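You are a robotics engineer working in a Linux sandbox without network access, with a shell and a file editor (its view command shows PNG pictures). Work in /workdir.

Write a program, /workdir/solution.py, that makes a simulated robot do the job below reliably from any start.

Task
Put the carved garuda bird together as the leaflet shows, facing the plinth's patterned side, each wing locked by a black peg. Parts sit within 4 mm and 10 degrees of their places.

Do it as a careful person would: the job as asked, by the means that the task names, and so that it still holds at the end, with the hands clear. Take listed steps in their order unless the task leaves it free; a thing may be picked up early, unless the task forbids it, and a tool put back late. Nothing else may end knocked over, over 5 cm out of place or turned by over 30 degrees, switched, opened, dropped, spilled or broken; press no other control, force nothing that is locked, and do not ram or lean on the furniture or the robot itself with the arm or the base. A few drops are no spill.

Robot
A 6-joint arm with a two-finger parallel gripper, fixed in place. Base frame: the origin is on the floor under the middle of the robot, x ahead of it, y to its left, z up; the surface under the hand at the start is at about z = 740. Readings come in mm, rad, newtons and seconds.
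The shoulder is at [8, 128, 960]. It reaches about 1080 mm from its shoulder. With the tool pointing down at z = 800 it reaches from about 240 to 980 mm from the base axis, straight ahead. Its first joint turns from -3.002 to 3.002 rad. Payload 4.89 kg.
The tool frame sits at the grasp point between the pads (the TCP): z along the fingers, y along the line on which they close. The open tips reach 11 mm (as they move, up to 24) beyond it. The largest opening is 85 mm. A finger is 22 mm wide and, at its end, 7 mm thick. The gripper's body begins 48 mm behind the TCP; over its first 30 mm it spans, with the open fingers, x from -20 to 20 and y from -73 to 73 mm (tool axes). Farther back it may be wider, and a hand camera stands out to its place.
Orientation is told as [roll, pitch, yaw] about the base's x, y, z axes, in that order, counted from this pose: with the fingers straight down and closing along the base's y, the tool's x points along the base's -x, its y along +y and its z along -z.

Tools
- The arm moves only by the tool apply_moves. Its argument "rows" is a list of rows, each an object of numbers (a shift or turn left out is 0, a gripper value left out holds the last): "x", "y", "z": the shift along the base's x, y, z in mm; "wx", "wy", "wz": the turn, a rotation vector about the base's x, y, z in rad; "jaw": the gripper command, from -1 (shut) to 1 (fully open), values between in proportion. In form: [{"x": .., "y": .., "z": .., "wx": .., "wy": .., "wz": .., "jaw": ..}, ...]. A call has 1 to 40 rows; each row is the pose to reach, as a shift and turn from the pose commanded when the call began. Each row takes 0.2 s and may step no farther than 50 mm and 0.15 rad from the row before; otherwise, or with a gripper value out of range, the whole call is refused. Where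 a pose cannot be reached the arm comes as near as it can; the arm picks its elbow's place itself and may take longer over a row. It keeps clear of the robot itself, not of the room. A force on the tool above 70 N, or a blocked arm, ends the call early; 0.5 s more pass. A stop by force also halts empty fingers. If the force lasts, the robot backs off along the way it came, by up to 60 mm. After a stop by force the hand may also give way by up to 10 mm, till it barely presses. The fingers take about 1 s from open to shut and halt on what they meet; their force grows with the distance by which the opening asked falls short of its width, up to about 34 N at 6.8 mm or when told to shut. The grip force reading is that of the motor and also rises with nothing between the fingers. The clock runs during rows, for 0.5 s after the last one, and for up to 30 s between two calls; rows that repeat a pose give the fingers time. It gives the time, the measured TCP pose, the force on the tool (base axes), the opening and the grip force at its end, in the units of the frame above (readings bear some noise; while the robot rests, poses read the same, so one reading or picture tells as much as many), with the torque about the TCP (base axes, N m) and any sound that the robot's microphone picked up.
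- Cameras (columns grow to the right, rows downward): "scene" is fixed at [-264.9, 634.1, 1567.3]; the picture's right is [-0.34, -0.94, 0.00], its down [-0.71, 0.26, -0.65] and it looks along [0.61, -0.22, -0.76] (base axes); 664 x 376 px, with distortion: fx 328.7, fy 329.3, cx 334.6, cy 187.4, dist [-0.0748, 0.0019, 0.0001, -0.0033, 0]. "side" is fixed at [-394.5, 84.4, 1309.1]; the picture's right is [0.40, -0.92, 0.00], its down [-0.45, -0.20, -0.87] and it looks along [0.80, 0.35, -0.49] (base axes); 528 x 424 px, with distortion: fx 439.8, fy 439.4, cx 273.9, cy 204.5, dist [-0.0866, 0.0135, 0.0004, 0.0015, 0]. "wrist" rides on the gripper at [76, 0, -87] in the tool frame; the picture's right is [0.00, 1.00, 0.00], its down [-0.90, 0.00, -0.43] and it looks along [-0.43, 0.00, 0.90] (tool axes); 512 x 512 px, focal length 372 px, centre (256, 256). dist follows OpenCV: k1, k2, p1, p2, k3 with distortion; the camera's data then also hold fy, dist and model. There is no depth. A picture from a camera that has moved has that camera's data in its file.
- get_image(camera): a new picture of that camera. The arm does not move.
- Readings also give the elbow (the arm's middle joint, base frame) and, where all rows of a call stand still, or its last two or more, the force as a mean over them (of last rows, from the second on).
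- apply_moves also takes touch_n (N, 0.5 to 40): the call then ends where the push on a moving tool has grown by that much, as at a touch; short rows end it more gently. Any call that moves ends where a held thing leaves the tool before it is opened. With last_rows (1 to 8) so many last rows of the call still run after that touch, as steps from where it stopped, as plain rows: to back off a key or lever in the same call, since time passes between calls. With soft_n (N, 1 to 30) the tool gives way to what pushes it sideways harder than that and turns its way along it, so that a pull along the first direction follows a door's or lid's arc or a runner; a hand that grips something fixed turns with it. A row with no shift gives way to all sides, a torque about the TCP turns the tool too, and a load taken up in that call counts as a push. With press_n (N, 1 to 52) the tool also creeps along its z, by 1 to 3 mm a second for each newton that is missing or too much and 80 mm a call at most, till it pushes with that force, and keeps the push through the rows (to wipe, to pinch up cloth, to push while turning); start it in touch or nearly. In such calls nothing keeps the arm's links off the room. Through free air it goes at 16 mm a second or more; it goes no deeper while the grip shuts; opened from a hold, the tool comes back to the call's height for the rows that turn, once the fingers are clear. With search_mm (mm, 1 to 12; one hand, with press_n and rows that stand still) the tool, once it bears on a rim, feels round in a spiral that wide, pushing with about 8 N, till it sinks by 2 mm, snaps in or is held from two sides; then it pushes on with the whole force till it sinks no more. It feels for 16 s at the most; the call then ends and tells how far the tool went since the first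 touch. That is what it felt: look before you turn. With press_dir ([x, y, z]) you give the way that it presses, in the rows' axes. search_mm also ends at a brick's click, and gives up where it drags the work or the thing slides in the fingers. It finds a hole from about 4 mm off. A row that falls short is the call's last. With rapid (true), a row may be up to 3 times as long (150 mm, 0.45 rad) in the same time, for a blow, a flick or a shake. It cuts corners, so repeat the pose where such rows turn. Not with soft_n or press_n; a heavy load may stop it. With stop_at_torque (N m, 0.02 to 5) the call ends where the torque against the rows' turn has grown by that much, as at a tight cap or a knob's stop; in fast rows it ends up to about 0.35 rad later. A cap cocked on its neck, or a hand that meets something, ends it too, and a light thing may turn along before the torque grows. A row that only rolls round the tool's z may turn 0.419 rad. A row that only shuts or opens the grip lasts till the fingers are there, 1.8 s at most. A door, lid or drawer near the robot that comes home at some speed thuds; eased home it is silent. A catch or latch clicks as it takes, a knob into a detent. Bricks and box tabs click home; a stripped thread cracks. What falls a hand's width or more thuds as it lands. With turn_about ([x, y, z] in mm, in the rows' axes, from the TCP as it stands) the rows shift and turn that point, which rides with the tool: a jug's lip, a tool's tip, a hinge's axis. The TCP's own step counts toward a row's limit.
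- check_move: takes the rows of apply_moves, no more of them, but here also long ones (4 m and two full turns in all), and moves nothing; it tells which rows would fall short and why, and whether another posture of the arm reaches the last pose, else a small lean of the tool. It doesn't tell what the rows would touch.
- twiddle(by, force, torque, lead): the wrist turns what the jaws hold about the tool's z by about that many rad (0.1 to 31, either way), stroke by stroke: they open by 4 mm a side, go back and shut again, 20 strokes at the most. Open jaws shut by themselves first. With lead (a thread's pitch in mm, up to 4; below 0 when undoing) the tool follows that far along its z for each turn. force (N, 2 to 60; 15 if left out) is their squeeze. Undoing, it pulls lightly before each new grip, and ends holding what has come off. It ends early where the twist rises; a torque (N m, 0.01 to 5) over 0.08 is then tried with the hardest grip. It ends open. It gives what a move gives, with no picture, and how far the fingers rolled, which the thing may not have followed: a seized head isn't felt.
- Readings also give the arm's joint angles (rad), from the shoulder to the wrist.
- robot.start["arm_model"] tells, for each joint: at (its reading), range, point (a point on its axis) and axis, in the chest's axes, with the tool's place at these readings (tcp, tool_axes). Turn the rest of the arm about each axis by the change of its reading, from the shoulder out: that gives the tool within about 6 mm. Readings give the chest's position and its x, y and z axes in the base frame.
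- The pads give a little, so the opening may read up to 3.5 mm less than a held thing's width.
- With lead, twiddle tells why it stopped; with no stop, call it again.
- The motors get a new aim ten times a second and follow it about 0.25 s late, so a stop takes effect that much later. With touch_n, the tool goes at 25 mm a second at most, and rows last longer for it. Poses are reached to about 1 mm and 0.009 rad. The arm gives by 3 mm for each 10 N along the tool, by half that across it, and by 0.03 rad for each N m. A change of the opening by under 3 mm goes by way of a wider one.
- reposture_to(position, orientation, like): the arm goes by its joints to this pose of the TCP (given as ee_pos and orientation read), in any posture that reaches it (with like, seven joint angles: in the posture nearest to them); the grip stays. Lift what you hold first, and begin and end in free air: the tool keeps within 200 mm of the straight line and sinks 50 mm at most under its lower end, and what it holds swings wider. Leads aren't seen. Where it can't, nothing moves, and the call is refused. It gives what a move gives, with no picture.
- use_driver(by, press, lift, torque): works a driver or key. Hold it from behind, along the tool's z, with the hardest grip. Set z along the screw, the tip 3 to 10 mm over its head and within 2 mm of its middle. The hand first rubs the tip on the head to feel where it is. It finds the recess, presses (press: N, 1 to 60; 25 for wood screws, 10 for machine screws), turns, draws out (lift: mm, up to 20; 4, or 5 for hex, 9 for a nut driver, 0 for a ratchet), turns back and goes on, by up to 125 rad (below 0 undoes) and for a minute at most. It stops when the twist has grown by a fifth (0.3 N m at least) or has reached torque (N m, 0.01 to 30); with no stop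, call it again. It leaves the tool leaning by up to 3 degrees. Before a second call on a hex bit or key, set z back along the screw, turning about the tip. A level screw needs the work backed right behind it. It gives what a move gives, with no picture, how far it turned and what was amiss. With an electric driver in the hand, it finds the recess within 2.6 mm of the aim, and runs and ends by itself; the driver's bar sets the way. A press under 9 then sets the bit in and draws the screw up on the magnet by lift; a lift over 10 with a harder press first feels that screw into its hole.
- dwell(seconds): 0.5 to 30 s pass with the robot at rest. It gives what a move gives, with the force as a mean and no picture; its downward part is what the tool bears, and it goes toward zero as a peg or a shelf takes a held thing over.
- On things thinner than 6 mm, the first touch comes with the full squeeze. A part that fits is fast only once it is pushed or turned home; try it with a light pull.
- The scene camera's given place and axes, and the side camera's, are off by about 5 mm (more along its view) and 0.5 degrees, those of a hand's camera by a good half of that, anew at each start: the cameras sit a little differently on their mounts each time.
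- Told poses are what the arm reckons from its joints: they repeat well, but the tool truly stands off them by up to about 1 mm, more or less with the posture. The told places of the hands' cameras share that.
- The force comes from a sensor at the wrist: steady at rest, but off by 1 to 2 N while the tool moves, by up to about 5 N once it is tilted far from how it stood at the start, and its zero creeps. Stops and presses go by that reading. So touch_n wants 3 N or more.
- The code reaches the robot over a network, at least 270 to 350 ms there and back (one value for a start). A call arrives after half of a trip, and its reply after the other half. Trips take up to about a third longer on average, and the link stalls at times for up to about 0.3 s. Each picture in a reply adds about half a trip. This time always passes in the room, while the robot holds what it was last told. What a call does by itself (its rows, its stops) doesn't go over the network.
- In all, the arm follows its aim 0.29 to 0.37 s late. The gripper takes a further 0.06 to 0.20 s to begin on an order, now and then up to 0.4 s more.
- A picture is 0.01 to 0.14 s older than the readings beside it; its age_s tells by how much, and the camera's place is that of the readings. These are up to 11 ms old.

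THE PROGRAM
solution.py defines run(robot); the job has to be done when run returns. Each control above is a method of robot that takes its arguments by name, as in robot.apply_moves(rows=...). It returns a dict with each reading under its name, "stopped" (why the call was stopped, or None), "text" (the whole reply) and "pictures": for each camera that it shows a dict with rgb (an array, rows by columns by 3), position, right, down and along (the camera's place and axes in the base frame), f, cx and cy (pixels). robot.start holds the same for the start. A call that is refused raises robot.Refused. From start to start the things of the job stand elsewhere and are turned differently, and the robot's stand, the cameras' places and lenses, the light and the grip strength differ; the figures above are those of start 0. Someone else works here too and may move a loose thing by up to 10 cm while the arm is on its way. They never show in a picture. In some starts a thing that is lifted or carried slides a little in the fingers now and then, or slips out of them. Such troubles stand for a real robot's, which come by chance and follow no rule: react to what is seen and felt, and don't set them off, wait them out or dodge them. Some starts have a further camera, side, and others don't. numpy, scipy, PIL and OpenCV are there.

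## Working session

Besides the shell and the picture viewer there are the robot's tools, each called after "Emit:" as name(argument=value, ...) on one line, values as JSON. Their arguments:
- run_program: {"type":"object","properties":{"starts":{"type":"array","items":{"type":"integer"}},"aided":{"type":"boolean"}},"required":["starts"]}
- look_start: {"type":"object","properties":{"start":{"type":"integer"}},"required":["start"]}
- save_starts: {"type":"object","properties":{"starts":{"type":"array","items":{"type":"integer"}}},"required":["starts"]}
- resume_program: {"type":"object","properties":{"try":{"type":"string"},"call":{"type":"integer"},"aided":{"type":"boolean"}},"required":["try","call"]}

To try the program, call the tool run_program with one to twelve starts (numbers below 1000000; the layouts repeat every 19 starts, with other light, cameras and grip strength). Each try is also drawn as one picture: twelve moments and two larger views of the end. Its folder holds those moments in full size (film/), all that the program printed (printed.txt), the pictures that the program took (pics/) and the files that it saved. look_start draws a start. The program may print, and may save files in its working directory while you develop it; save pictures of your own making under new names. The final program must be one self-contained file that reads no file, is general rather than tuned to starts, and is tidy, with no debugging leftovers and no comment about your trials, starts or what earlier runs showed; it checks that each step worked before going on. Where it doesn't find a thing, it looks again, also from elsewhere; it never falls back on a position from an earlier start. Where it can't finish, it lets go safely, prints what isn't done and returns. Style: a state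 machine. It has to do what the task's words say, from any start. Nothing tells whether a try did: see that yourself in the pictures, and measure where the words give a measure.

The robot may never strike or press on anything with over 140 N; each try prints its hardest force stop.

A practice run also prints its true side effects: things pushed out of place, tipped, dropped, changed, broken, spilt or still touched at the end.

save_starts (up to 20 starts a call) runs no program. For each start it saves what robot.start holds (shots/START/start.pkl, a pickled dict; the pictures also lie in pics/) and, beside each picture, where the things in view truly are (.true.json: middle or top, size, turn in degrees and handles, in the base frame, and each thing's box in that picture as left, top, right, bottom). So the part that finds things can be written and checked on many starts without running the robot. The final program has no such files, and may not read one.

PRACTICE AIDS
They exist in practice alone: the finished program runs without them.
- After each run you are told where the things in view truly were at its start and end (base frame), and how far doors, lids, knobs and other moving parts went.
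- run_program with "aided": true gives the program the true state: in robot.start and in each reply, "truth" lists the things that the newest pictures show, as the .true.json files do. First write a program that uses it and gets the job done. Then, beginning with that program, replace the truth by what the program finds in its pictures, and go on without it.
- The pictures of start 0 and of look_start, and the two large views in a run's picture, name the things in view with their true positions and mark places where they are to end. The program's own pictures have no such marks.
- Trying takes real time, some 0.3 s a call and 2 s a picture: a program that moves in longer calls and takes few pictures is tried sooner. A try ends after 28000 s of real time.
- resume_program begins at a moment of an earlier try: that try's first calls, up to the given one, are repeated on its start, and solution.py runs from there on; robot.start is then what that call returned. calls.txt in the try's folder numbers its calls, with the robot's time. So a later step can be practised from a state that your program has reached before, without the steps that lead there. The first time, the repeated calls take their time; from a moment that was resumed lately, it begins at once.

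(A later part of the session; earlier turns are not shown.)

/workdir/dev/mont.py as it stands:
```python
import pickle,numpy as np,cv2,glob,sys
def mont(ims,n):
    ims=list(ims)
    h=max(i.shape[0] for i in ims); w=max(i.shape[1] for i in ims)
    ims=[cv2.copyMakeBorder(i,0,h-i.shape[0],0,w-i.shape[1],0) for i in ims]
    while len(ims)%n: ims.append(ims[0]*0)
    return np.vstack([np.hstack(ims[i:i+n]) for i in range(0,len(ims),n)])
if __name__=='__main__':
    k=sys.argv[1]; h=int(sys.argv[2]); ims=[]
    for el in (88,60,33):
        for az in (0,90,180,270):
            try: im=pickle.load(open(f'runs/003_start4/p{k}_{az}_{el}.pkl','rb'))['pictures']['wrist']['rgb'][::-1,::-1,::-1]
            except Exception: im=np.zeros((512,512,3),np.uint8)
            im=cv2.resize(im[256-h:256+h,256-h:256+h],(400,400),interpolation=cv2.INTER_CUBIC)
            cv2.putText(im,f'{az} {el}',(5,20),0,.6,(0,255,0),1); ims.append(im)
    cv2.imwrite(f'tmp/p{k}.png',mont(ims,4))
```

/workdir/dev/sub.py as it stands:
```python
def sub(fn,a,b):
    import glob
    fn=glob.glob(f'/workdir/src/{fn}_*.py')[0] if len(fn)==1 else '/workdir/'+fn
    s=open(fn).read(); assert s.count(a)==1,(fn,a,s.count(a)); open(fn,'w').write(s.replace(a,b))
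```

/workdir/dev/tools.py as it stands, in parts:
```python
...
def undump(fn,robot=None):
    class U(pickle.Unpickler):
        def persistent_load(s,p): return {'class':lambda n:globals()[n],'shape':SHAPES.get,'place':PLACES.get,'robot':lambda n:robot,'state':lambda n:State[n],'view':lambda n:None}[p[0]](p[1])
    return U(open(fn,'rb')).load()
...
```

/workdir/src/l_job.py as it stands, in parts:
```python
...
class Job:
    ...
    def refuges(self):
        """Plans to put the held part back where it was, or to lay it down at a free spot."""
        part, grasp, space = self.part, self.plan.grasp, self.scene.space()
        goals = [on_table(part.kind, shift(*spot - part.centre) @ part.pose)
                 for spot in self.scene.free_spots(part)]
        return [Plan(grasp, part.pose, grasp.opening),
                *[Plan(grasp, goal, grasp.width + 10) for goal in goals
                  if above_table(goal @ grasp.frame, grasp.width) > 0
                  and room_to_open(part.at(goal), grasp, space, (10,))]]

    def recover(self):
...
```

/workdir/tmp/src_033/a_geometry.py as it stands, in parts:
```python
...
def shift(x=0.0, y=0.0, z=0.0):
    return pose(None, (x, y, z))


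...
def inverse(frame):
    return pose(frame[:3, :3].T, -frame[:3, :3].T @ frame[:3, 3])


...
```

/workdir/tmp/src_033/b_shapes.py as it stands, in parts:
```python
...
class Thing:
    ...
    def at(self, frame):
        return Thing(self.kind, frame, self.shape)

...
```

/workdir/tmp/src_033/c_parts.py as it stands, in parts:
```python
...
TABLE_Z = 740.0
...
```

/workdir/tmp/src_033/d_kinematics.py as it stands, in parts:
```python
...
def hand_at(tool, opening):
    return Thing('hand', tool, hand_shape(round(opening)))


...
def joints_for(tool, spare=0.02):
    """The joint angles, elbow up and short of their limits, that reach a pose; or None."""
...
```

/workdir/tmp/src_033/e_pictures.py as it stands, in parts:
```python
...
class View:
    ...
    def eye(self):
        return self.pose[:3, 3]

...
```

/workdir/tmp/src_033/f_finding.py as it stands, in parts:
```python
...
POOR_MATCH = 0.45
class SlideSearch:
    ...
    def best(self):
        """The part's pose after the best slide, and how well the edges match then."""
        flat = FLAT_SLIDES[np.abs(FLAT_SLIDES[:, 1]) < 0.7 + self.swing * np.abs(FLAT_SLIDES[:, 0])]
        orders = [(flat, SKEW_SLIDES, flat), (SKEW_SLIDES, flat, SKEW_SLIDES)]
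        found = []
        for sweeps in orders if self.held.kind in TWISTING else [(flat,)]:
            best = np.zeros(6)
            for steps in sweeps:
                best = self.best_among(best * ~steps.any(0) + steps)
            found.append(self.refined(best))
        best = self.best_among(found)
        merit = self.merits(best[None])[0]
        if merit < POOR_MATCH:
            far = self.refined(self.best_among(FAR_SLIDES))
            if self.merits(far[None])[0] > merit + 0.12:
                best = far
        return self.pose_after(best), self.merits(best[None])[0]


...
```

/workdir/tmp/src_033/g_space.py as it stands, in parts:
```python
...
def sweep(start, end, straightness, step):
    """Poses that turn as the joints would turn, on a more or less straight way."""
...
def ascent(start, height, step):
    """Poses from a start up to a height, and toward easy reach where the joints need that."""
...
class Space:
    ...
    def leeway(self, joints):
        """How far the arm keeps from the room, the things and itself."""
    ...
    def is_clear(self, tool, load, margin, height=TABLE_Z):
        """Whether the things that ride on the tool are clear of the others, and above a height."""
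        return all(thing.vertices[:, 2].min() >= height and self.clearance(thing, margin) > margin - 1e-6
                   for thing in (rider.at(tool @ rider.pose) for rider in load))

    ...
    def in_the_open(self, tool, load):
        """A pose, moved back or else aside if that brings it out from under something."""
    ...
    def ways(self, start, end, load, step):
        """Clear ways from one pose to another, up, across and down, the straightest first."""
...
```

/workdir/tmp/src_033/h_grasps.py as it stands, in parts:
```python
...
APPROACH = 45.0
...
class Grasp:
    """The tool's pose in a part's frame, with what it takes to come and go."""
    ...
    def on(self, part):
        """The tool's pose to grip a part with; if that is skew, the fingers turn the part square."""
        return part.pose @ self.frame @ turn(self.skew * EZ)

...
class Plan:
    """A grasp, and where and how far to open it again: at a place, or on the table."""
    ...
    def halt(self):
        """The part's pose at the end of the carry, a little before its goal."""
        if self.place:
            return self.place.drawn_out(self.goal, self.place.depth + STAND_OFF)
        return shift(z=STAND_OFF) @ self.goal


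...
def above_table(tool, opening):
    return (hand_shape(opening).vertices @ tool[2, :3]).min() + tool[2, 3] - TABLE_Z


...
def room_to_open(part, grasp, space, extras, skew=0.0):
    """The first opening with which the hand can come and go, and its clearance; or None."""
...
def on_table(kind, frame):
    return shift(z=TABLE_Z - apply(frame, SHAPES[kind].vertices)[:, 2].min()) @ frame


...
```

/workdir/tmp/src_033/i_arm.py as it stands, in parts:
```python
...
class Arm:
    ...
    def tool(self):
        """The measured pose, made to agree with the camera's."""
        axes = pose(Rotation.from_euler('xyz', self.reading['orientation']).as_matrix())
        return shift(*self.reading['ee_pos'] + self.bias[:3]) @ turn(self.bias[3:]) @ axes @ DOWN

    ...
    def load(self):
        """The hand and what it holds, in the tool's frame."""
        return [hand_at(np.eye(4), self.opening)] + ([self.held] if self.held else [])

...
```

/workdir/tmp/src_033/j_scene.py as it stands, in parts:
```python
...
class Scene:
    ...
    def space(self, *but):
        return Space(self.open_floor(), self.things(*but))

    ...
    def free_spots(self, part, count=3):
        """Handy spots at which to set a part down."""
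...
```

```bash
cd /workdir && cat dev/sub.py; python3 - <<'E'
exec(open('dev/sub.py').read())
sub('f','''        if merit < POOR_MATCH:
            far''','''        if merit < POOR_MATCH and self.held.kind == 'wing':
            far''')
sub('l','''        part, grasp, space = self.part, self.plan.grasp, self.scene.space()
        goals = [on_table(part.kind, shift(*spot - part.centre) @ part.pose)
                 for spot in self.scene.free_spots(part)]
        return [Plan(grasp, part.pose, grasp.opening),
                *[Plan(grasp, goal, grasp.width + 10) for goal in goals
                  if above_table(goal @ grasp.frame, grasp.width) > 0
                  and room_to_open(part.at(goal), grasp, space, (10,))]]
''','''        arm, part, grasp, space = self.arm, self.part, self.plan.grasp, self.scene.space()
        hold = Grasp(inverse(arm.held.pose), grasp.point, grasp.width, 0.0)
        plans = [Plan(grasp, part.pose, grasp.opening)]
        for lying, spot in itertools.product((part, part.at(grasp.on(part) @ arm.held.pose)),
                                             self.scene.free_spots(part)):
            goal = on_table(part.kind, shift(*spot - lying.centre) @ lying.pose)
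            if (above_table(goal @ hold.frame, hold.width) > 0
                    and room_to_open(part.at(goal), hold, space, (10,))):
                plans.append(Plan(grasp, goal, grasp.width + 10))
        return [plan for plan in plans
                if any(space.ways(arm.aim, plan.halt() @ hold.frame, arm.load, 30))] or plans
''')
E
W=170 dev/lg 038_start58 0 9999 "^== |^[A-Z_]+:|plans|open " | grep -n -A70 "LOCATE peg" | head -150
```

```text
def sub(fn,a,b):
    import glob
    fn=glob.glob(f'/workdir/src/{fn}_*.py')[0] if len(fn)==1 else '/workdir/'+fn
    s=open(fn).read(); assert s.count(a)==1,(fn,a,s.count(a)); open(fn,'w').write(s.replace(a,b))
64:== LOCATE peg #235 clock 473.6 cpu 76 real 520
65-== APPROACH peg #244 clock 487.7 cpu 77 real 530
66- plans 57 2.2s
67- right peg w12 open 36/28 lift 25 cost 2.5 short 12.0 tcp [19.64 -6.01 47.14] z [-0.68 0.21 -0.71] y [-0.29 -0.96 0. ] lean 45/45
68-== PICK peg #247 clock 500.4 cpu 79 real 543
69-== CARRY peg #251 clock 506.2 cpu 79 real 548
70-== INSERT peg #254 clock 516.0 cpu 80 real 554
71-== PRESS peg #259 clock 524.4 cpu 82 real 572
72-== RELEASE peg #259 clock 524.4 cpu 82 real 572
73-== CHECK peg #261 clock 529.9 cpu 82 real 574
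74-== CHOOSE peg #268 clock 539.8 cpu 83 real 584
75:== LOCATE peg #268 clock 539.8 cpu 83 real 584
76-== APPROACH peg #277 clock 554.7 cpu 84 real 595
77- plans 0 0.1s
78- plans 143 2.3s
79- plans 0 1.3s
80- plans 0 1.3s
81- plans 1 0.1s
82- left peg w12 open 36/18 lift 25 cost 2.2 short 12.0 tcp [ 7.86 -18.97 47.14] z [-0.27 0.65 -0.71] y [-0.92 -0.38 0. ] lean 39/45
83- plans 1 0.1s
84- left peg w12 open 36/18 lift 25 cost 2.2 short 12.0 tcp [ 7.86 -18.97 47.14] z [-0.27 0.65 -0.71] y [-0.92 -0.38 0. ] lean 39/45
85- plans 0 0.1s
86- plans 1 0.1s
87- left peg w12 open 36/18 lift 25 cost 2.2 short 12.0 tcp [ 7.86 -18.97 47.14] z [-0.27 0.65 -0.71] y [-0.92 -0.38 0. ] lean 39/45
88- plans 0 1.2s
89- plans 0 1.2s
90- plans 1 0.1s
91- left peg w12 open 36/18 lift 25 cost 2.2 short 12.0 tcp [ 7.86 -18.97 47.14] z [-0.27 0.65 -0.71] y [-0.92 -0.38 0. ] lean 39/45
92- plans 0 1.3s
93- plans 1 0.1s
94- left peg w12 open 36/18 lift 25 cost 2.2 short 12.0 tcp [ 7.86 -18.97 47.14] z [-0.27 0.65 -0.71] y [-0.92 -0.38 0. ] lean 39/45
95- plans 0 0.1s
96- plans 1 0.1s
97- left peg w12 open 36/18 lift 25 cost 2.2 short 12.0 tcp [ 7.86 -18.97 47.14] z [-0.27 0.65 -0.71] y [-0.92 -0.38 0. ] lean 39/45
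98- plans 1 0.1s
99- left peg w12 open 36/18 lift 25 cost 2.2 short 12.0 tcp [ 7.86 -18.97 47.14] z [-0.27 0.65 -0.71] y [-0.92 -0.38 0. ] lean 39/45
100- plans 1 0.1s
101- left peg w12 open 36/18 lift 25 cost 2.2 short 12.0 tcp [ 7.86 -18.97 47.14] z [-0.27 0.65 -0.71] y [-0.92 -0.38 0. ] lean 39/45
102- plans 0 0.1s
103- plans 1 0.1s
104- left peg w12 open 36/18 lift 25 cost 2.2 short 12.0 tcp [ 7.86 -18.97 47.14] z [-0.27 0.65 -0.71] y [-0.92 -0.38 0. ] lean 39/45
105- plans 1 0.1s
106- left peg w12 open 36/18 lift 25 cost 2.2 short 12.0 tcp [ 7.86 -18.97 47.14] z [-0.27 0.65 -0.71] y [-0.92 -0.38 0. ] lean 39/45
107- plans 0 1.3s
108- plans 1 0.1s
109- left peg w12 open 36/18 lift 25 cost 2.2 short 12.0 tcp [ 7.86 -18.97 47.14] z [-0.27 0.65 -0.71] y [-0.92 -0.38 0. ] lean 39/45
110- plans 0 1.3s
111- plans 1 0.1s
112- left peg w12 open 36/18 lift 25 cost 2.2 short 12.0 tcp [ 7.86 -18.97 47.14] z [-0.27 0.65 -0.71] y [-0.92 -0.38 0. ] lean 39/45
113-== PICK peg #280 clock 573.6 cpu 97 real 652
114-== CARRY peg #284 clock 579.4 cpu 98 real 657
115-== SET_DOWN peg #287 clock 587.0 cpu 98 real 662
116-== RELEASE peg #290 clock 593.6 cpu 98 real 666
117:== LOCATE peg #292 clock 598.0 cpu 98 real 667
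118-== APPROACH peg #302 clock 611.9 cpu 99 real 677
119- plans 88 2.5s
120- left peg w12 open 36/28 lift 25 cost 2.9 short 9.0 tcp [ 7.04 -15.84 52.13] z [-0.2 0.46 -0.87] y [-0.91 -0.41 0. ] lean 53/30
121- plans 156 2.3s
122- plans 1 0.1s
123- left peg w12 open 36/18 lift 25 cost 2.2 short 12.0 tcp [ 7.86 -18.97 47.14] z [-0.27 0.65 -0.71] y [-0.92 -0.38 0. ] lean 39/45
124- plans 1 0.1s
125- left peg w12 open 36/18 lift 25 cost 2.2 short 12.0 tcp [ 7.86 -18.97 47.14] z [-0.27 0.65 -0.71] y [-0.92 -0.38 0. ] lean 39/45
126- plans 0 1.2s
127- plans 0 0.1s
128- plans 0 0.1s
129- plans 1 0.1s
130- left peg w12 open 36/18 lift 25 cost 2.2 short 12.0 tcp [ 7.86 -18.97 47.14] z [-0.27 0.65 -0.71] y [-0.92 -0.38 0. ] lean 39/45
131- plans 0 0.7s
132- plans 1 0.1s
133- left peg w12 open 36/18 lift 25 cost 2.2 short 12.0 tcp [ 7.86 -18.97 47.14] z [-0.27 0.65 -0.71] y [-0.92 -0.38 0. ] lean 39/45
134- plans 0 1.2s
135- plans 1 0.1s
136- left peg w12 open 36/18 lift 25 cost 2.2 short 12.0 tcp [ 7.86 -18.97 47.14] z [-0.27 0.65 -0.71] y [-0.92 -0.38 0. ] lean 39/45
137- plans 0 1.2s
138- plans 0 0.1s
139- plans 1 0.1s
140- left peg w12 open 36/18 lift 25 cost 2.2 short 12.0 tcp [ 7.86 -18.97 47.14] z [-0.27 0.65 -0.71] y [-0.92 -0.38 0. ] lean 39/45
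141- plans 1 0.1s
142- left peg w12 open 36/18 lift 25 cost 2.2 short 12.0 tcp [ 7.86 -18.97 47.14] z [-0.27 0.65 -0.71] y [-0.92 -0.38 0. ] lean 39/45
143- plans 1 0.1s
144- left peg w12 open 36/18 lift 25 cost 2.2 short 12.0 tcp [ 7.86 -18.97 47.14] z [-0.27 0.65 -0.71] y [-0.92 -0.38 0. ] lean 39/45
145- plans 0 0.7s
146- plans 0 1.3s
147- plans 0 1.2s
148- plans 1 0.1s
149- left peg w12 open 36/18 lift 25 cost 2.2 short 12.0 tcp [ 7.86 -18.97 47.14] z [-0.27 0.65 -0.71] y [-0.92 -0.38 0. ] lean 39/45
150- plans 1 0.1s
151- left peg w12 open 36/18 lift 25 cost 2.2 short 12.0 tcp [ 7.86 -18.97 47.14] z [-0.27 0.65 -0.71] y [-0.92 -0.38 0. ] lean 39/45
152- plans 1 0.1s
153- left peg w12 open 36/18 lift 25 cost 2.2 short 12.0 tcp [ 7.86 -18.97 47.14] z [-0.27 0.65 -0.71] y [-0.92 -0.38 0. ] lean 39/45
154- plans 1 0.1s
155- left peg w12 open 36/18 lift 25 cost 2.2 short 12.0 tcp [ 7.86 -18.97 47.14] z [-0.27 0.65 -0.71] y [-0.92 -0.38 0. ] lean 39/45
156-== PICK peg #305 clock 649.6 cpu 144 real 795
157-== CARRY peg #309 clock 655.5 cpu 145 real 799
158-== SET_DOWN peg #312 clock 660.1 cpu 145 real 802
159-== RELEASE peg #315 clock 666.5 cpu 145 real 806
160:== LOCATE peg #317 clock 670.9 cpu 145 real 808
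161-== APPROACH peg #327 clock 684.2 cpu 146 real 816
162- plans 88 2.5s
163- left peg w12 open 36/18 lift 25 cost 2.9 short 9.0 tcp [14.3 -9.81 52.13] z [-0.41 0.28 -0.87] y [-0.57 -0.82 0. ] lean 53/30
164- plans 167 2.3s
165- plans 1 0.1s
166- left peg w12 open 36/18 lift 25 cost 2.2 short 12.0 tcp [ 7.86 -18.97 47.14] z [-0.27 0.65 -0.71] y [-0.92 -0.38 0. ] lean 39/45
167- plans 0 1.2s
168- plans 1 0.1s
169- left peg w12 open 36/18 lift 25 cost 2.2 short 12.0 tcp [ 7.86 -18.97 47.14] z [-0.27 0.65 -0.71] y [-0.92 -0.38 0. ] lean 39/45
170- plans 1 0.1s
171- left peg w12 open 36/18 lift 25 cost 2.2 short 12.0 tcp [ 7.86 -18.97 47.14] z [-0.27 0.65 -0.71] y [-0.92 -0.38 0. ] lean 39/45
172- plans 1 0.1s
173- left peg w12 open 36/28 lift 25 cost 2.2 short 12.0 tcp [18.97 -7.86 47.14] z [-0.65 0.27 -0.71] y [-0.38 -0.92 0. ] lean 39/45
174- plans 0 0.1s
175- plans 0 0.1s
176- plans 1 0.1s
177- left peg w12 open 36/18 lift 25 cost 2.2 short 12.0 tcp [ 7.86 -18.97 47.14] z [-0.27 0.65 -0.71] y [-0.92 -0.38 0. ] lean 39/45
178- plans 0 0.7s
179- plans 1 0.1s
180- left peg w12 open 36/18 lift 25 cost 2.2 short 12.0 tcp [ 7.86 -18.97 47.14] z [-0.27 0.65 -0.71] y [-0.92 -0.38 0. ] lean 39/45
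181- plans 0 1.1s
182- plans 1 0.1s
183- left peg w12 open 36/28 lift 25 cost 2.2 short 12.0 tcp [18.97 -7.86 47.14] z [-0.65 0.27 -0.71] y [-0.38 -0.92 0. ] lean 39/45
184- plans 0 1.1s
185- plans 1 0.1s
186- left peg w12 open 36/18 lift 25 cost 2.2 short 12.0 tcp [ 7.86 -18.97 47.14] z [-0.27 0.65 -0.71] y [-0.92 -0.38 0. ] lean 39/45
187- plans 0 0.1s
188- plans 0 0.1s
189- plans 0 0.7s
190- plans 1 0.1s
191- left peg w12 open 36/28 lift 25 cost 2.2 short 12.0 tcp [18.97 -7.86 47.14] z [-0.65 0.27 -0.71] y [-0.38 -0.92 0. ] lean 39/45
192- plans 0 1.1s
193- plans 0 1.1s
194- plans 1 0.1s
195- left peg w12 open 36/18 lift 25 cost 2.2 short 12.0 tcp [ 7.86 -18.97 47.14] z [-0.27 0.65 -0.71] y [-0.92 -0.38 0. ] lean 39/45
196- plans 0 1.2s
197- plans 0 1.2s
198- plans 1 0.1s
199- left peg w12 open 36/18 lift 25 cost 2.2 short 12.0 tcp [ 7.86 -18.97 47.14] z [-0.27 0.65 -0.71] y [-0.92 -0.38 0. ] lean 39/45
200- plans 1 0.1s
201- left peg w12 open 36/18 lift 25 cost 2.2 short 12.0 tcp [ 7.86 -18.97 47.14] z [-0.27 0.65 -0.71] y [-0.92 -0.38 0. ] lean 39/45
202-== PICK peg #330 clock 721.3 cpu 192 real 927
203-== CARRY peg #334 clock 727.1 cpu 192 real 931
204-== SET_DOWN peg #337 clock 732.6 cpu 192 real 934
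205-== RELEASE peg #340 clock 739.6 cpu 192 real 939
206:== LOCATE peg #342 clock 744.0 cpu 192 real 941
207-== APPROACH peg #352 clock 757.5 cpu 193 real 949
208- plans 87 2.3s
209- left peg w12 open 36/18 lift 25 cost 2.8 short 9.0 tcp [ 10.02 -14.15 52.13] z [-0.29 0.41 -0.87] y [-0.82 -0.58 0. ] lean 52/30
210- plans 170 2.0s
211- plans 1 0.1s
212- left peg w12 open 36/28 lift 25 cost 2.2 short 12.0 tcp [18.97 -7.86 47.14] z [-0.65 0.27 -0.71] y [-0.38 -0.92 0. ] lean 39/45
213- plans 1 0.1s
```

```bash
cd /workdir && W=230 dev/lg 038_start58 292 420 "^== |^[A-Z_]+:|check|REFUSED|\[locate|\[pick|SEATED|sight" | head -90; cat dev/load.py; cat dev/tools.py
```

```text
== LOCATE peg #292 clock 598.0 cpu 98 real 667
 like 0.90 [locate] peg [319.8 319.5 745.3] yaw 44.6 tilt 82.9 | err [-0.2 0.5 0.3] tyaw -113 ttilt 83
 like 0.90 [locate] peg [319.8 319.5 745.4] yaw 9.7 tilt 82.9 | err [-0.2 0.5 0.4] tyaw -113 ttilt 83
== APPROACH peg #302 clock 611.9 cpu 99 real 677
== PICK peg #305 clock 649.6 cpu 144 real 795
 best 0.91 [pick 1] peg [319.9 319.2 745.3] yaw 45.1 tilt 82.9 | err [-0.1 0.2 0.3] tyaw -113 ttilt 83
== CARRY peg #309 clock 655.5 cpu 145 real 799
== SET_DOWN peg #312 clock 660.1 cpu 145 real 802
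== RELEASE peg #315 clock 666.5 cpu 145 real 806
== LOCATE peg #317 clock 670.9 cpu 145 real 808
 like 0.90 [locate] peg [320.1 320.4 745.4] yaw 41.1 tilt 82.8 | err [-0.9 0.4 0.4] tyaw -114 ttilt 83
 like 0.90 [locate] peg [320.1 320.4 745.4] yaw 11.7 tilt 82.9 | err [-0.9 0.4 0.4] tyaw -114 ttilt 83
== APPROACH peg #327 clock 684.2 cpu 146 real 816
== PICK peg #330 clock 721.3 cpu 192 real 927
 best 0.87 [pick 1] peg [320.2 320.5 745.4] yaw 11.5 tilt 82.9 | err [-0.8 0.5 0.4] tyaw -114 ttilt 83
== CARRY peg #334 clock 727.1 cpu 192 real 931
== SET_DOWN peg #337 clock 732.6 cpu 192 real 934
== RELEASE peg #340 clock 739.6 cpu 192 real 939
== LOCATE peg #342 clock 744.0 cpu 192 real 941
 like 0.91 [locate] peg [319.3 318. 744.9] yaw 37.4 tilt 81.9 | err [-0.7 0. -0.1] tyaw -107 ttilt 83
 like 0.91 [locate] peg [319.3 318. 745. ] yaw -113.2 tilt 82.0 | err [-0.7 0. -0. ] tyaw -107 ttilt 83
== APPROACH peg #352 clock 757.5 cpu 193 real 949
== PICK peg #356 clock 801.0 cpu 238 real 1011
 best 0.92 [pick 1] peg [319.6 318.4 744.9] yaw 37.8 tilt 81.9 | err [-0.4 0.4 -0.1] tyaw -107 ttilt 83
== CARRY peg #360 clock 807.0 cpu 239 real 1015
== SET_DOWN peg #363 clock 812.3 cpu 239 real 1018
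== RELEASE peg #366 clock 819.0 cpu 239 real 1025
== LOCATE peg #368 clock 823.6 cpu 239 real 1026
 like 0.88 [locate] peg [324.2 326.5 745.7] yaw -125.4 tilt 82.9 | err [-0.8 -0.5 0.7] tyaw -112 ttilt 83
 like 0.87 [locate] peg [324.2 326.5 745.7] yaw -158.1 tilt 83.0 | err [-0.8 -0.5 0.7] tyaw -112 ttilt 83
== APPROACH peg #378 clock 838.7 cpu 240 real 1035
== PICK peg #381 clock 850.7 cpu 243 real 1042
 best 0.88 [pick 1] peg [324. 327. 745.7] yaw -125.5 tilt 82.9 | err [-1. -0. 0.7] tyaw -112 ttilt 83
== CARRY peg #385 clock 856.6 cpu 243 real 1046
== INSERT peg #388 clock 864.8 cpu 243 real 1050
 sight 0.7s out 24.8 gap 56.8 tipoff [ 0.52 0.24 56.83] ang 0.2 inhand [-0. 0. -0.] [-0. -0. -0.]
 sight 0.7s out 6.2 gap 38.2 tipoff [-0.59 -0.25 38.17] ang 0.1 inhand [-0. 0. -0.] [-0. -0. -0.]
 sight 0.5s out -25.6 gap 6.4 tipoff [-0.42 0.73 6.39] ang 0.1 inhand [-0. 0. -0.] [-0. -0. -0.]
== PRESS peg #393 clock 873.3 cpu 245 real 1059
== RELEASE peg #393 clock 873.3 cpu 245 real 1059
== CHECK peg #395 clock 879.2 cpu 245 real 1061
 SEATED left peg like 0.87 gap 0.45 beside 0.02 ang 0.6 peg [531.5 455. 865.6] yaw -9.1 tilt 0.6 | err [-0.5 -0. 0.6] tyaw -111 ttilt 0
== CHOOSE peg #402 clock 887.5 cpu 246 real 1066
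== LOCATE tail #402 clock 887.5 cpu 246 real 1066
 like 0.85 [locate] tail [723.3 311.6 807. ] yaw 11.0 tilt 0.0 | err [-0.7 -0.4 0. ] tyaw 11 ttilt 0
 like 0.84 [locate] tail [723.3 311.6 807. ] yaw -169.0 tilt 0.0 | err [-0.7 -0.4 0. ] tyaw 11 ttilt 0
 like 0.85 [locate] tail [723.3 311.6 807. ] yaw 11.0 tilt 0.0 | err [-0.7 -0.4 0. ] tyaw 11 ttilt 0
== APPROACH tail #411 clock 900.0 cpu 247 real 1073
== PICK tail #414 clock 910.0 cpu 248 real 1076
 best 0.80 [pick 1] tail [723. 311.3 807. ] yaw 11.0 tilt 0.0 | err [-1. -0.7 0. ] tyaw 11 ttilt 0
== CARRY tail #418 clock 915.8 cpu 248 real 1080
import glob,pickle,sys,json,time,os
sys.path.insert(0,'/workdir/dev')
for f in sorted(glob.glob('/workdir/src/*.py')): exec(compile(open(f).read(),f,'exec'))
from mont import mont
np.set_printoptions(precision=2,suppress=True,linewidth=170)
exec(open('/workdir/dev/tools.py').read())
NAMES={'bird plinth':'plinth','carved bird body':'body','bird leg':'leg','carved wing':'wing','black locking peg':'peg','fan-shaped tail':'tail','bird neck':'neck','beaked bird head':'head','red crest':'crest','leg holder':'leg holder','wing holder':'wing holder','bird leaflet':'leaflet'}
TC={'plinth':(0,0,14),'body':(0,-1,28),'leg':(0,-5,40.5),'wing':(51.5,0,33),'peg':(0,0,23.5),'tail':(0,0,55),'neck':(0,0,28),'head':(0,-10,16),'crest':(0,0,22.5),'leg holder':(0,0,11),'wing holder':(0,0,13),'leaflet':(0,0,132.5)}
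def true_thing(t):
    k=NAMES[t['name']]
    return Thing(k,upright(t['centre'],t['yaw']*DEG)@turn(EX*t['tilt']*DEG)@shift(*-np.array(TC[k],float)))
def show(t): return f"{t.kind} {np.round(apply(t.pose,TC[t.kind]),1)} yaw {yaw_of(t.pose)/DEG:.1f} tilt {tilt_of(t.pose)/DEG:.1f}"
def overlay(view,things,h=256,size=512,c=None,flip=True,hand=False):
    c=np.array([256,256]) if c is None else np.round(c).astype(int); z=size/2/h
    im=cv2.getRectSubPix(view.rgb,(2*h,2*h),(c[0]-.5,c[1]-.5))
    im=np.clip(cv2.resize(im,(size,size),interpolation=cv2.INTER_CUBIC),0,255).astype(np.uint8)[:,:,::-1].copy()
    for t in things:
        o=Outline(t,Canvas(view,[o for o in things if o is not t]),max(1.,4/z))
        for p,same in zip((o.pixels-c+h+.5)*z-.5,o.inside==o.outside): cv2.circle(im,tuple(np.round(p*4).astype(int)),2,(255,0,255) if same else (0,255,0),-1,cv2.LINE_AA,2)
    return im[::-1,::-1].copy() if flip else im
def views4(pat,w=85):
    D=pickle.load(open('/workdir/tmp/delta4.pkl','rb')); V=[]
    for fn in sorted(glob.glob(pat)):
        d=pickle.load(open(fn,'rb')); v=View(d['pictures']['wrist'],d.get('last',{}).get('width',w),CAMERA_MOUNT@D,np.array([0,.03])); v.name=fn; v.truth=d.get('truth'); V.append(v)
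    return V
TAB=Thing('table',np.eye(4),Shape([box(BLUE,(-400,1200),(100,900),(700,740))]))
def grid(c,r,s=5): 
    a=np.arange(-r,r+1,s); return np.stack(np.meshgrid(a,a),-1).reshape(-1,2)+np.array(c[:2],float)
import inspect
def pfit(fn,sets,prior=1.5,reaches=(5,3,3,2,2,2),others=(),verbose=True):
    """sets: [(views,pose)]"""
    sig=inspect.signature(fn).parameters; names=list(sig); p0=np.array([float(sig[n].default) for n in names]); n=len(p0)
    nv=sum(len(s[0]) for s in sets); x=np.zeros(n+6*len(sets)+2*nv)
    spread=np.r_[np.full(n,prior),np.tile([9,9,9,.2,.2,.2],len(sets)),np.full(2*nv,.3)]
    BB=[[Canvas(v,[TAB,*(s[2] if len(s)>2 else others)]) for v in s[0]] for s in sets]
    for reach in reaches:
        S=fn(*(p0+x[:n])); E=np.vstack([p.ends for p in S.pieces]); EC=np.concatenate([[p.colour]*len(p.ends) for p in S.pieces]); dE=[]
        for k in range(n):
            S2=fn(*(p0+x[:n]+.02*np.eye(n)[k]))
            def near(p,q):
                d=q.vertices[np.linalg.norm(p.ends[:,:,None]-q.vertices,axis=3).argmin(2)]-p.ends
                return d*(np.linalg.norm(d,axis=2,keepdims=True)<.1)/.02
            dE.append(np.vstack([near(p,q) for p,q in zip(S.pieces,S2.pieces)]))
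        dE=np.array(dE).reshape(n,len(E),2,3); R,O,W=[],[],[]; j=0; ths=[]
        for i,(s,B) in enumerate(zip(sets,BB)):
            g=Guess(Thing(fn.__name__,s[1],S),frame=shift(*s[1][:3,3])); c=x[n+6*i:][:6]; th=g.moved(c); ths.append(th)
            for b in B:
                o=Outline(th,b,2.); off,sure=o.measure(reach); r=o.rates(apply(g.frame,c[:3])); P=apply(inverse(th.pose),o.points)
                d=E[:,1]-E[:,0]; a=np.clip(((P[:,None]-E[:,0])*d).sum(2)/(d*d).sum(1),0,1); e=(np.linalg.norm(E[:,0]+a[...,None]*d-P[:,None],axis=2)+(EC!=o.inside[:,None])).argmin(1); a=a[np.arange(len(e)),e][:,None]
                J=np.zeros((len(P),len(x))); J[:,:n]=np.einsum('knd,nd->nk',dE[:,e,0]*(1-a)+dE[:,e,1]*a,r[:,:3]@th.pose[:3,:3]); J[:,n+6*i:n+6*i+6]=r; q=n+6*len(sets)+2*j; J[:,q:q+2]=o.normals; j+=1
                R.append(J);O.append(off-o.normals@x[q:q+2]);W.append(sure)
        O=np.concatenate(O);W=np.concatenate(W); x+=robust_step(np.vstack(R),O,W*4,reach/3,x,spread)
    if verbose: print(fn.__name__,'res',np.median(abs(O[W>.5])).round(2),','.join(f'{k}={v:.2f}' for k,v in zip(names,p0+x[:n])),[show(t) for t in ths if t.kind in TC])
    return ths
import pickle
def _pid(o):
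    if isinstance(o,type) and globals().get(o.__name__) is o and o.__name__ not in('Rotation',): return ('class',o.__name__)
    if isinstance(o,Shape):
        for k,s in SHAPES.items():
            if s is o: return ('shape',k)
    if isinstance(o,Place) and o.name in PLACES: return ('place',o.name)
    if type(o).__name__=='Tap': return ('robot',0)
    if isinstance(o,enum.Enum): return ('state',o.name)
    if isinstance(o,View): return ('view',0)
def dump(o,fn):
    class P(pickle.Pickler):
        def persistent_id(s,o): return _pid(o)
    with open(fn,'wb') as f: P(f).dump(o)
def undump(fn,robot=None):
    class U(pickle.Unpickler):
        def persistent_load(s,p): return {'class':lambda n:globals()[n],'shape':SHAPES.get,'place':PLACES.get,'robot':lambda n:robot,'state':lambda n:State[n],'view':lambda n:None}[p[0]](p[1])
    return U(open(fn,'rb')).load()
def rundir(r):
    import glob
    return sorted(glob.glob(f'/workdir/runs/*{r}' if '_' in str(r) else f'/workdir/runs/{int(r):03d}_*'))[-1]
def getv(r,n,mount=None):
    d=undump(f'{rundir(r)}/v/{n:04d}.pkl'); p=d['pic']; p['rgb']=cv2.imdecode(p['rgb'],1)
    v=View(p,d['opening'],d['mount'] if mount is None else mount,d['cast']); v.job=d['job']; v.truth=d['truth']; v.n=n
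    return v
def vnums(r):
    import os
    return sorted(int(f[:4]) for f in os.listdir(rundir(r)+'/v'))
def gets(r,n):
    import glob
    return undump([f for f in sorted(glob.glob(rundir(r)+'/s/*'),key=os.path.getmtime) if int(f.split('/')[-1][:4])>=n][0])['job']
def _old(s, n):
    if n != 'tried': raise AttributeError(n)
    s.tried = []; return s.tried
Thing.__getattr__ = _old
```

```bash
cd /workdir && cat src/d_kinematics.py; cat > dev/t35.py <<'E'
exec(open('/workdir/dev/load.py').read())
j=undump('runs/038_start58/s/0302_APPROACH.pkl')['job']; part=j.part; sp=j.scene.space()
print('aim',j.arm.aim[:3,3],joints_for(j.arm.aim,0), j.scene.free_spots(part))
for plan in itertools.islice(j.plans(),14):
    g=plan.grasp; tool=g.on(part); load=[hand_at(np.eye(4), g.width), part.at(inverse(g.frame))]
    a,b=shift(z=g.lift) @ tool, plan.halt() @ g.frame
    on=any(j.scene.space(part).ways(a,b,load,30))
    tr=any(sp.ways(j.arm.aim,tool@shift(z=-APPROACH),[hand_at(np.eye(4),g.opening)],45))
    print(plan.place and plan.place.name,round(plan.cost,2),on,tr,joints_for(a,0),joints_for(b,0),round(sp.leeway(joints_for(a,0))),round(sp.leeway(joints_for(b,0))))
E
python3 dev/t35.py
```

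```text
# ----------------------------------------------------------------------------
# The robot's own build.
# ----------------------------------------------------------------------------

BASE = np.array([60.0, 0.0, 960.0])
UPPER_ARM, FOREARM, WRIST_SIDE, WRIST_DROP, TOOL_LENGTH = 425.0, 392.0, 134.0, 100.0, 242.0
JOINT_LOW = np.array([-2.92, -1.62, 0.23, -1.12, 0.33, -3.04])
JOINT_HIGH = np.array([2.92, 1.92, 2.74, 4.72, 2.82, 3.04])
# By the first joint's angle: how far the upper arm can lean back before it meets the stand.
LEAST_LIFT = ((0, 0.5, 0.75, 1.0, 1.5, 2.0, 2.9), (-0.72, -0.52, -0.32, -0.25, -0.17, 0.02, 0.48))
FLANGE = pose([[-1, 0, 0], [0, 0, 1], [0, 1, 0]], (0, TOOL_LENGTH, 0))
DOWN = pose(np.diag([-1.0, 1.0, -1.0]))
CAMERA_MOUNT = shift(76.25, 0, -86.85) @ turn(-0.445 * EY) @ turn(90 * DEG * EZ)
WIDE_OPEN = 85
EASY_REACH = 560.0
STAND = Thing('stand', np.eye(4), Shape([box(HAND, (-250, 150), (-100, 100), (810, 862))]))


def finger_tip(opening):
    """How far the finger tips reach beyond the TCP."""
    return np.sqrt(57.15 ** 2 - (opening / 2 - 4.9) ** 2) - 32.5


@functools.cache
def hand_shape(opening):
    """The gripper and its camera in the tool's frame."""
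    pad, tip = opening / 2, finger_tip(opening)
    links = [(22, [(pad, tip), (pad + 7, tip), (pad + 7, tip - 38), (pad, tip - 38)]),
             (15, [(pad + 6, tip - 5), (pad + 11, tip - 5), (pad + 13, tip - 11),
                   (pad + 13, tip - 44), (pad + 6, tip - 44)]),
             (27, [(pad + 3, tip - 41), (pad + 29, tip - 44), (pad + 32, tip - 50), (pad + 3, tip - 54)]),
             (39, [(pad + 2, tip - 52), (pad + 13, tip - 50), (20, -80), (7, -77)]),
             (27, [(pad + 31, tip - 47), (pad + 19, tip - 52), (30, -83),
                   (61 + pad / 5, -58 - pad * 0.68)])]
    fingers = [prism(HAND, width, side) for width, outline in links
               for side in (outline, mirrored(outline))]
    housing = apply(CAMERA_MOUNT, np.vstack([rectangle(44, 44, -2), rectangle(44, 44, -36)]))
    return Shape([*fingers, block(HAND, (40, 76, -50), (40, 76, -78)),
                  turned(HAND, (40, -72), (46, -150), (46, -230)),
                  box(HAND, (-60, 0), (-20, 20), (-190, -100)),
                  Solid(np.vstack([housing, rectangle(10, 24, -145, 35)]), HAND)])


def hand_at(tool, opening):
    return Thing('hand', tool, hand_shape(round(opening)))


def arm_frames(joints):
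    """The frames at the elbow, at the forearm's end, in the wrist and at the TCP."""
    elbow = shift(*BASE) @ turn(joints[0] * EZ) @ turn(joints[1] * EY) @ shift(z=UPPER_ARM)
    forearm = elbow @ turn(joints[2] * EY) @ shift(z=FOREARM) @ turn(-joints[3] * EY)
    wrist = forearm @ shift(WRIST_DROP, WRIST_SIDE) @ turn(-joints[4] * EX)
    return elbow, forearm, wrist, wrist @ turn(joints[5] * EY) @ FLANGE


def joints_for(tool, spare=0.02):
    """The joint angles, elbow up and short of their limits, that reach a pose; or None."""
    wrist = tool[:3, 3] - TOOL_LENGTH * tool[:3, 2] - BASE
    radius = length(wrist[:2])
    if radius < WRIST_SIDE + 50:
        return None
    pan = np.arctan2(wrist[1], wrist[0]) - np.arcsin(WRIST_SIDE / radius)
    back = turn(-pan * EZ)
    wrist, axis = apply(back, wrist), apply(back, tool[:3, 2])
    bend, pitch = np.arccos(np.clip(axis[1], -1, 1)), np.arctan2(-axis[0], -axis[2])
    x, z = wrist[0] - WRIST_DROP * np.cos(pitch), wrist[2] + WRIST_DROP * np.sin(pitch)
    cosine = (x * x + z * z - UPPER_ARM ** 2 - FOREARM ** 2) / (2 * UPPER_ARM * FOREARM)
    if abs(cosine) > 1:
        return None
    elbow = np.arccos(cosine)
    lift = np.arctan2(x, z) - np.arctan2(FOREARM * np.sin(elbow), UPPER_ARM + FOREARM * cosine)
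    if lift - spare < np.interp(pan, *LEAST_LIFT):
        return None
    rest = turn(bend * EX) @ turn(-pitch * EY) @ back @ tool @ inverse(FLANGE)
    joints = np.array([pan, lift, elbow, lift + elbow - pitch, bend,
                       np.arctan2(rest[0, 2], rest[0, 0])])
    return joints if np.minimum(joints - JOINT_LOW, JOINT_HIGH - joints).min() > spare else None


def arm_links(joints):
    """The middle lines of the shoulder and upper arm, the forearm, and the wrist's links."""
    elbow, forearm, wrist, _ = arm_frames(joints)
    shoulder = apply(elbow, [(0, 0, -UPPER_ARM), (0, 150, -UPPER_ARM), (0, 138, 0)])
    return np.array([(BASE - 100 * EZ, BASE), shoulder[:2], shoulder[1:],
                     (elbow[:3, 3], forearm[:3, 3]),
                     apply(forearm, [(0, -30, 0), (0, WRIST_SIDE, 0)]),
                     apply(forearm, [(-30, WRIST_SIDE, 0), (WRIST_DROP, WRIST_SIDE, 0)]),
                     apply(wrist, [(0, -30, 0), (0, 30, 0)])])


def distance_to_lines(points, lines):
    """The least distance between some points and some straight pieces of line."""
    least = np.inf
    for start, end in lines:
        span, offsets = end - start, points - start
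        shares = np.clip(offsets @ span / (span @ span), 0, 1)
        least = ((offsets - shares[:, None] * span) ** 2).sum(1).min(initial=least)
    return np.sqrt(least)
aim [327.26 326.57 805.25] [0.59 0.28 2.18 2.21 1.62 2.95] [array([ 20., 560., 740.]), array([320., 320., 740.]), array([580., 260., 740.])]
left peg 6.26 True False [ 1.09  0.59  2.44  3.16  2.49 -1.74] [ 0.35  0.33  1.83  2.31  1.07 -1.27] 37 88
left peg 6.28 True False [ 1.09  0.59  2.44  3.16  2.49 -1.74] [ 0.34  0.36  1.75  2.16  1.05 -1.48] 37 88
left peg 6.31 False False [ 1.09  0.59  2.44  3.16  2.49 -1.74] [0.76 0.42 1.7  2.33 2.06 1.15] 37 68
left peg 6.32 True False [ 1.09  0.59  2.44  3.16  2.49 -1.74] [0.64 0.32 1.95 2.76 1.76 0.34] 37 75
left peg 6.32 True False [ 1.09  0.59  2.44  3.16  2.49 -1.74] [ 0.42  0.64  1.19  1.41  1.25 -2.52] 37 83
left peg 6.36 True False [ 1.09  0.59  2.44  3.16  2.49 -1.74] [0.6  0.3  1.98 2.8  1.65 0.14] 37 76
left peg 6.37 False False [ 1.09  0.59  2.44  3.16  2.49 -1.74] [0.77 0.46 1.62 2.19 2.08 1.36] 37 64
left peg 6.41 True False [ 1.09  0.59  2.44  3.16  2.49 -1.74] [ 0.36  0.3   1.89  2.44  1.1  -1.06] 37 87
left peg 6.44 True False [ 1.09  0.59  2.44  3.16  2.49 -1.74] [ 0.38  0.54  1.38  1.61  1.14 -2.22] 37 86
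left peg 6.44 True False [ 1.09  0.59  2.44  3.16  2.49 -1.74] [ 0.36  0.49  1.48  1.74  1.1  -2.05] 37 87
left peg 6.49 True False [ 1.09  0.59  2.44  3.16  2.49 -1.74] [0.68 0.34 1.9  2.69 1.86 0.53] 37 75
left peg 6.52 True False [ 1.09  0.59  2.44  3.16  2.49 -1.74] [ 0.39  0.29  1.94  2.57  1.16 -0.85] 37 85
None 1.08 True True [0.52 0.22 2.38 2.52 1.47 0.89] [0.54 0.23 2.36 2.5  1.5  0.93] 78 78
None 1.27 True True [0.52 0.22 2.38 2.52 1.47 0.89] [0.52 0.23 2.4  2.61 1.46 1.69] 78 79
```

```bash
cd /workdir && cat >> dev/t35.py <<'E'
plan=next(iter(j.plans())); g=plan.grasp; end=g.on(part)@shift(z=-APPROACH); load=[hand_at(np.eye(4),g.opening)]; start=j.arm.aim
out,into=sp.in_the_open(start,load),sp.in_the_open(end,load); print((out-start)[:3,3],(into-end)[:3,3],end[:3,3])
for st in (1,.5,0):
  for h in np.arange(min(out[2,3],into[2,3]),TABLE_Z+480,40):
    up,down=ascent(out,h,45),ascent(into,h,45)[::-1]; ac=sweep(up[-1],down[0],st,45)
    print(st,round(h),ac and (all(sp.is_clear(t,load,18.,sp.floor) for t in [up[-1],*ac]),round(min(sp.leeway(joints_for(t,0)) for t in [up[-1],*ac]),1)), round(min(sp.leeway(joints_for(t,0)) for t in down),1))
E
python3 dev/t35.py | tail -38
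```

```text
left peg 6.49 True False [ 1.09  0.59  2.44  3.16  2.49 -1.74] [0.68 0.34 1.9  2.69 1.86 0.53] 37 75
left peg 6.52 True False [ 1.09  0.59  2.44  3.16  2.49 -1.74] [ 0.39  0.29  1.94  2.57  1.16 -0.85] 37 85
None 1.08 True True [0.52 0.22 2.38 2.52 1.47 0.89] [0.54 0.23 2.36 2.5  1.5  0.93] 78 78
None 1.27 True True [0.52 0.22 2.38 2.52 1.47 0.89] [0.52 0.23 2.4  2.61 1.46 1.69] 78 79
[0. 0. 0.] [0. 0. 0.] [262.   342.21 793.24]
1 793 (True, np.float64(-2.9)) 34.9
1 833 (True, np.float64(-2.9)) 34.9
1 873 (True, np.float64(-2.9)) 34.9
1 913 (True, np.float64(-2.9)) 34.9
1 953 (True, np.float64(-2.9)) 34.9
1 993 (True, np.float64(-2.9)) 34.9
1 1033 (True, np.float64(-2.9)) 34.9
1 1073 (True, np.float64(-2.9)) 34.9
1 1113 (True, np.float64(-2.9)) 34.9
1 1153 (True, np.float64(-2.8)) 34.9
1 1193 (True, np.float64(-2.8)) 34.9
0.5 793 (False, np.float64(-2.9)) 34.9
0.5 833 (True, np.float64(-2.9)) 34.9
0.5 873 (True, np.float64(-2.9)) 34.9
0.5 913 (True, np.float64(-2.9)) 34.9
0.5 953 (True, np.float64(-2.9)) 34.9
0.5 993 (True, np.float64(-2.9)) 34.9
0.5 1033 (True, np.float64(-2.9)) 34.9
0.5 1073 (True, np.float64(-2.9)) 34.9
0.5 1113 (True, np.float64(-2.8)) 34.9
0.5 1153 (True, np.float64(-2.7)) 34.9
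0.5 1193 (True, np.float64(-2.6)) 34.9
0 793 (False, np.float64(-2.7)) 34.9
0 833 (True, np.float64(-2.7)) 34.9
0 873 (True, np.float64(-2.7)) 34.9
0 913 (True, np.float64(-2.7)) 34.9
0 953 (True, np.float64(-2.7)) 34.9
0 993 (True, np.float64(-2.7)) 34.9
0 1033 (True, np.float64(-2.7)) 34.9
0 1073 (True, np.float64(-2.7)) 34.9
0 1113 (True, np.float64(-2.6)) 34.9
0 1153 (True, np.float64(-2.5)) 34.9
0 1193 (True, np.float64(-2.4)) 34.9
```

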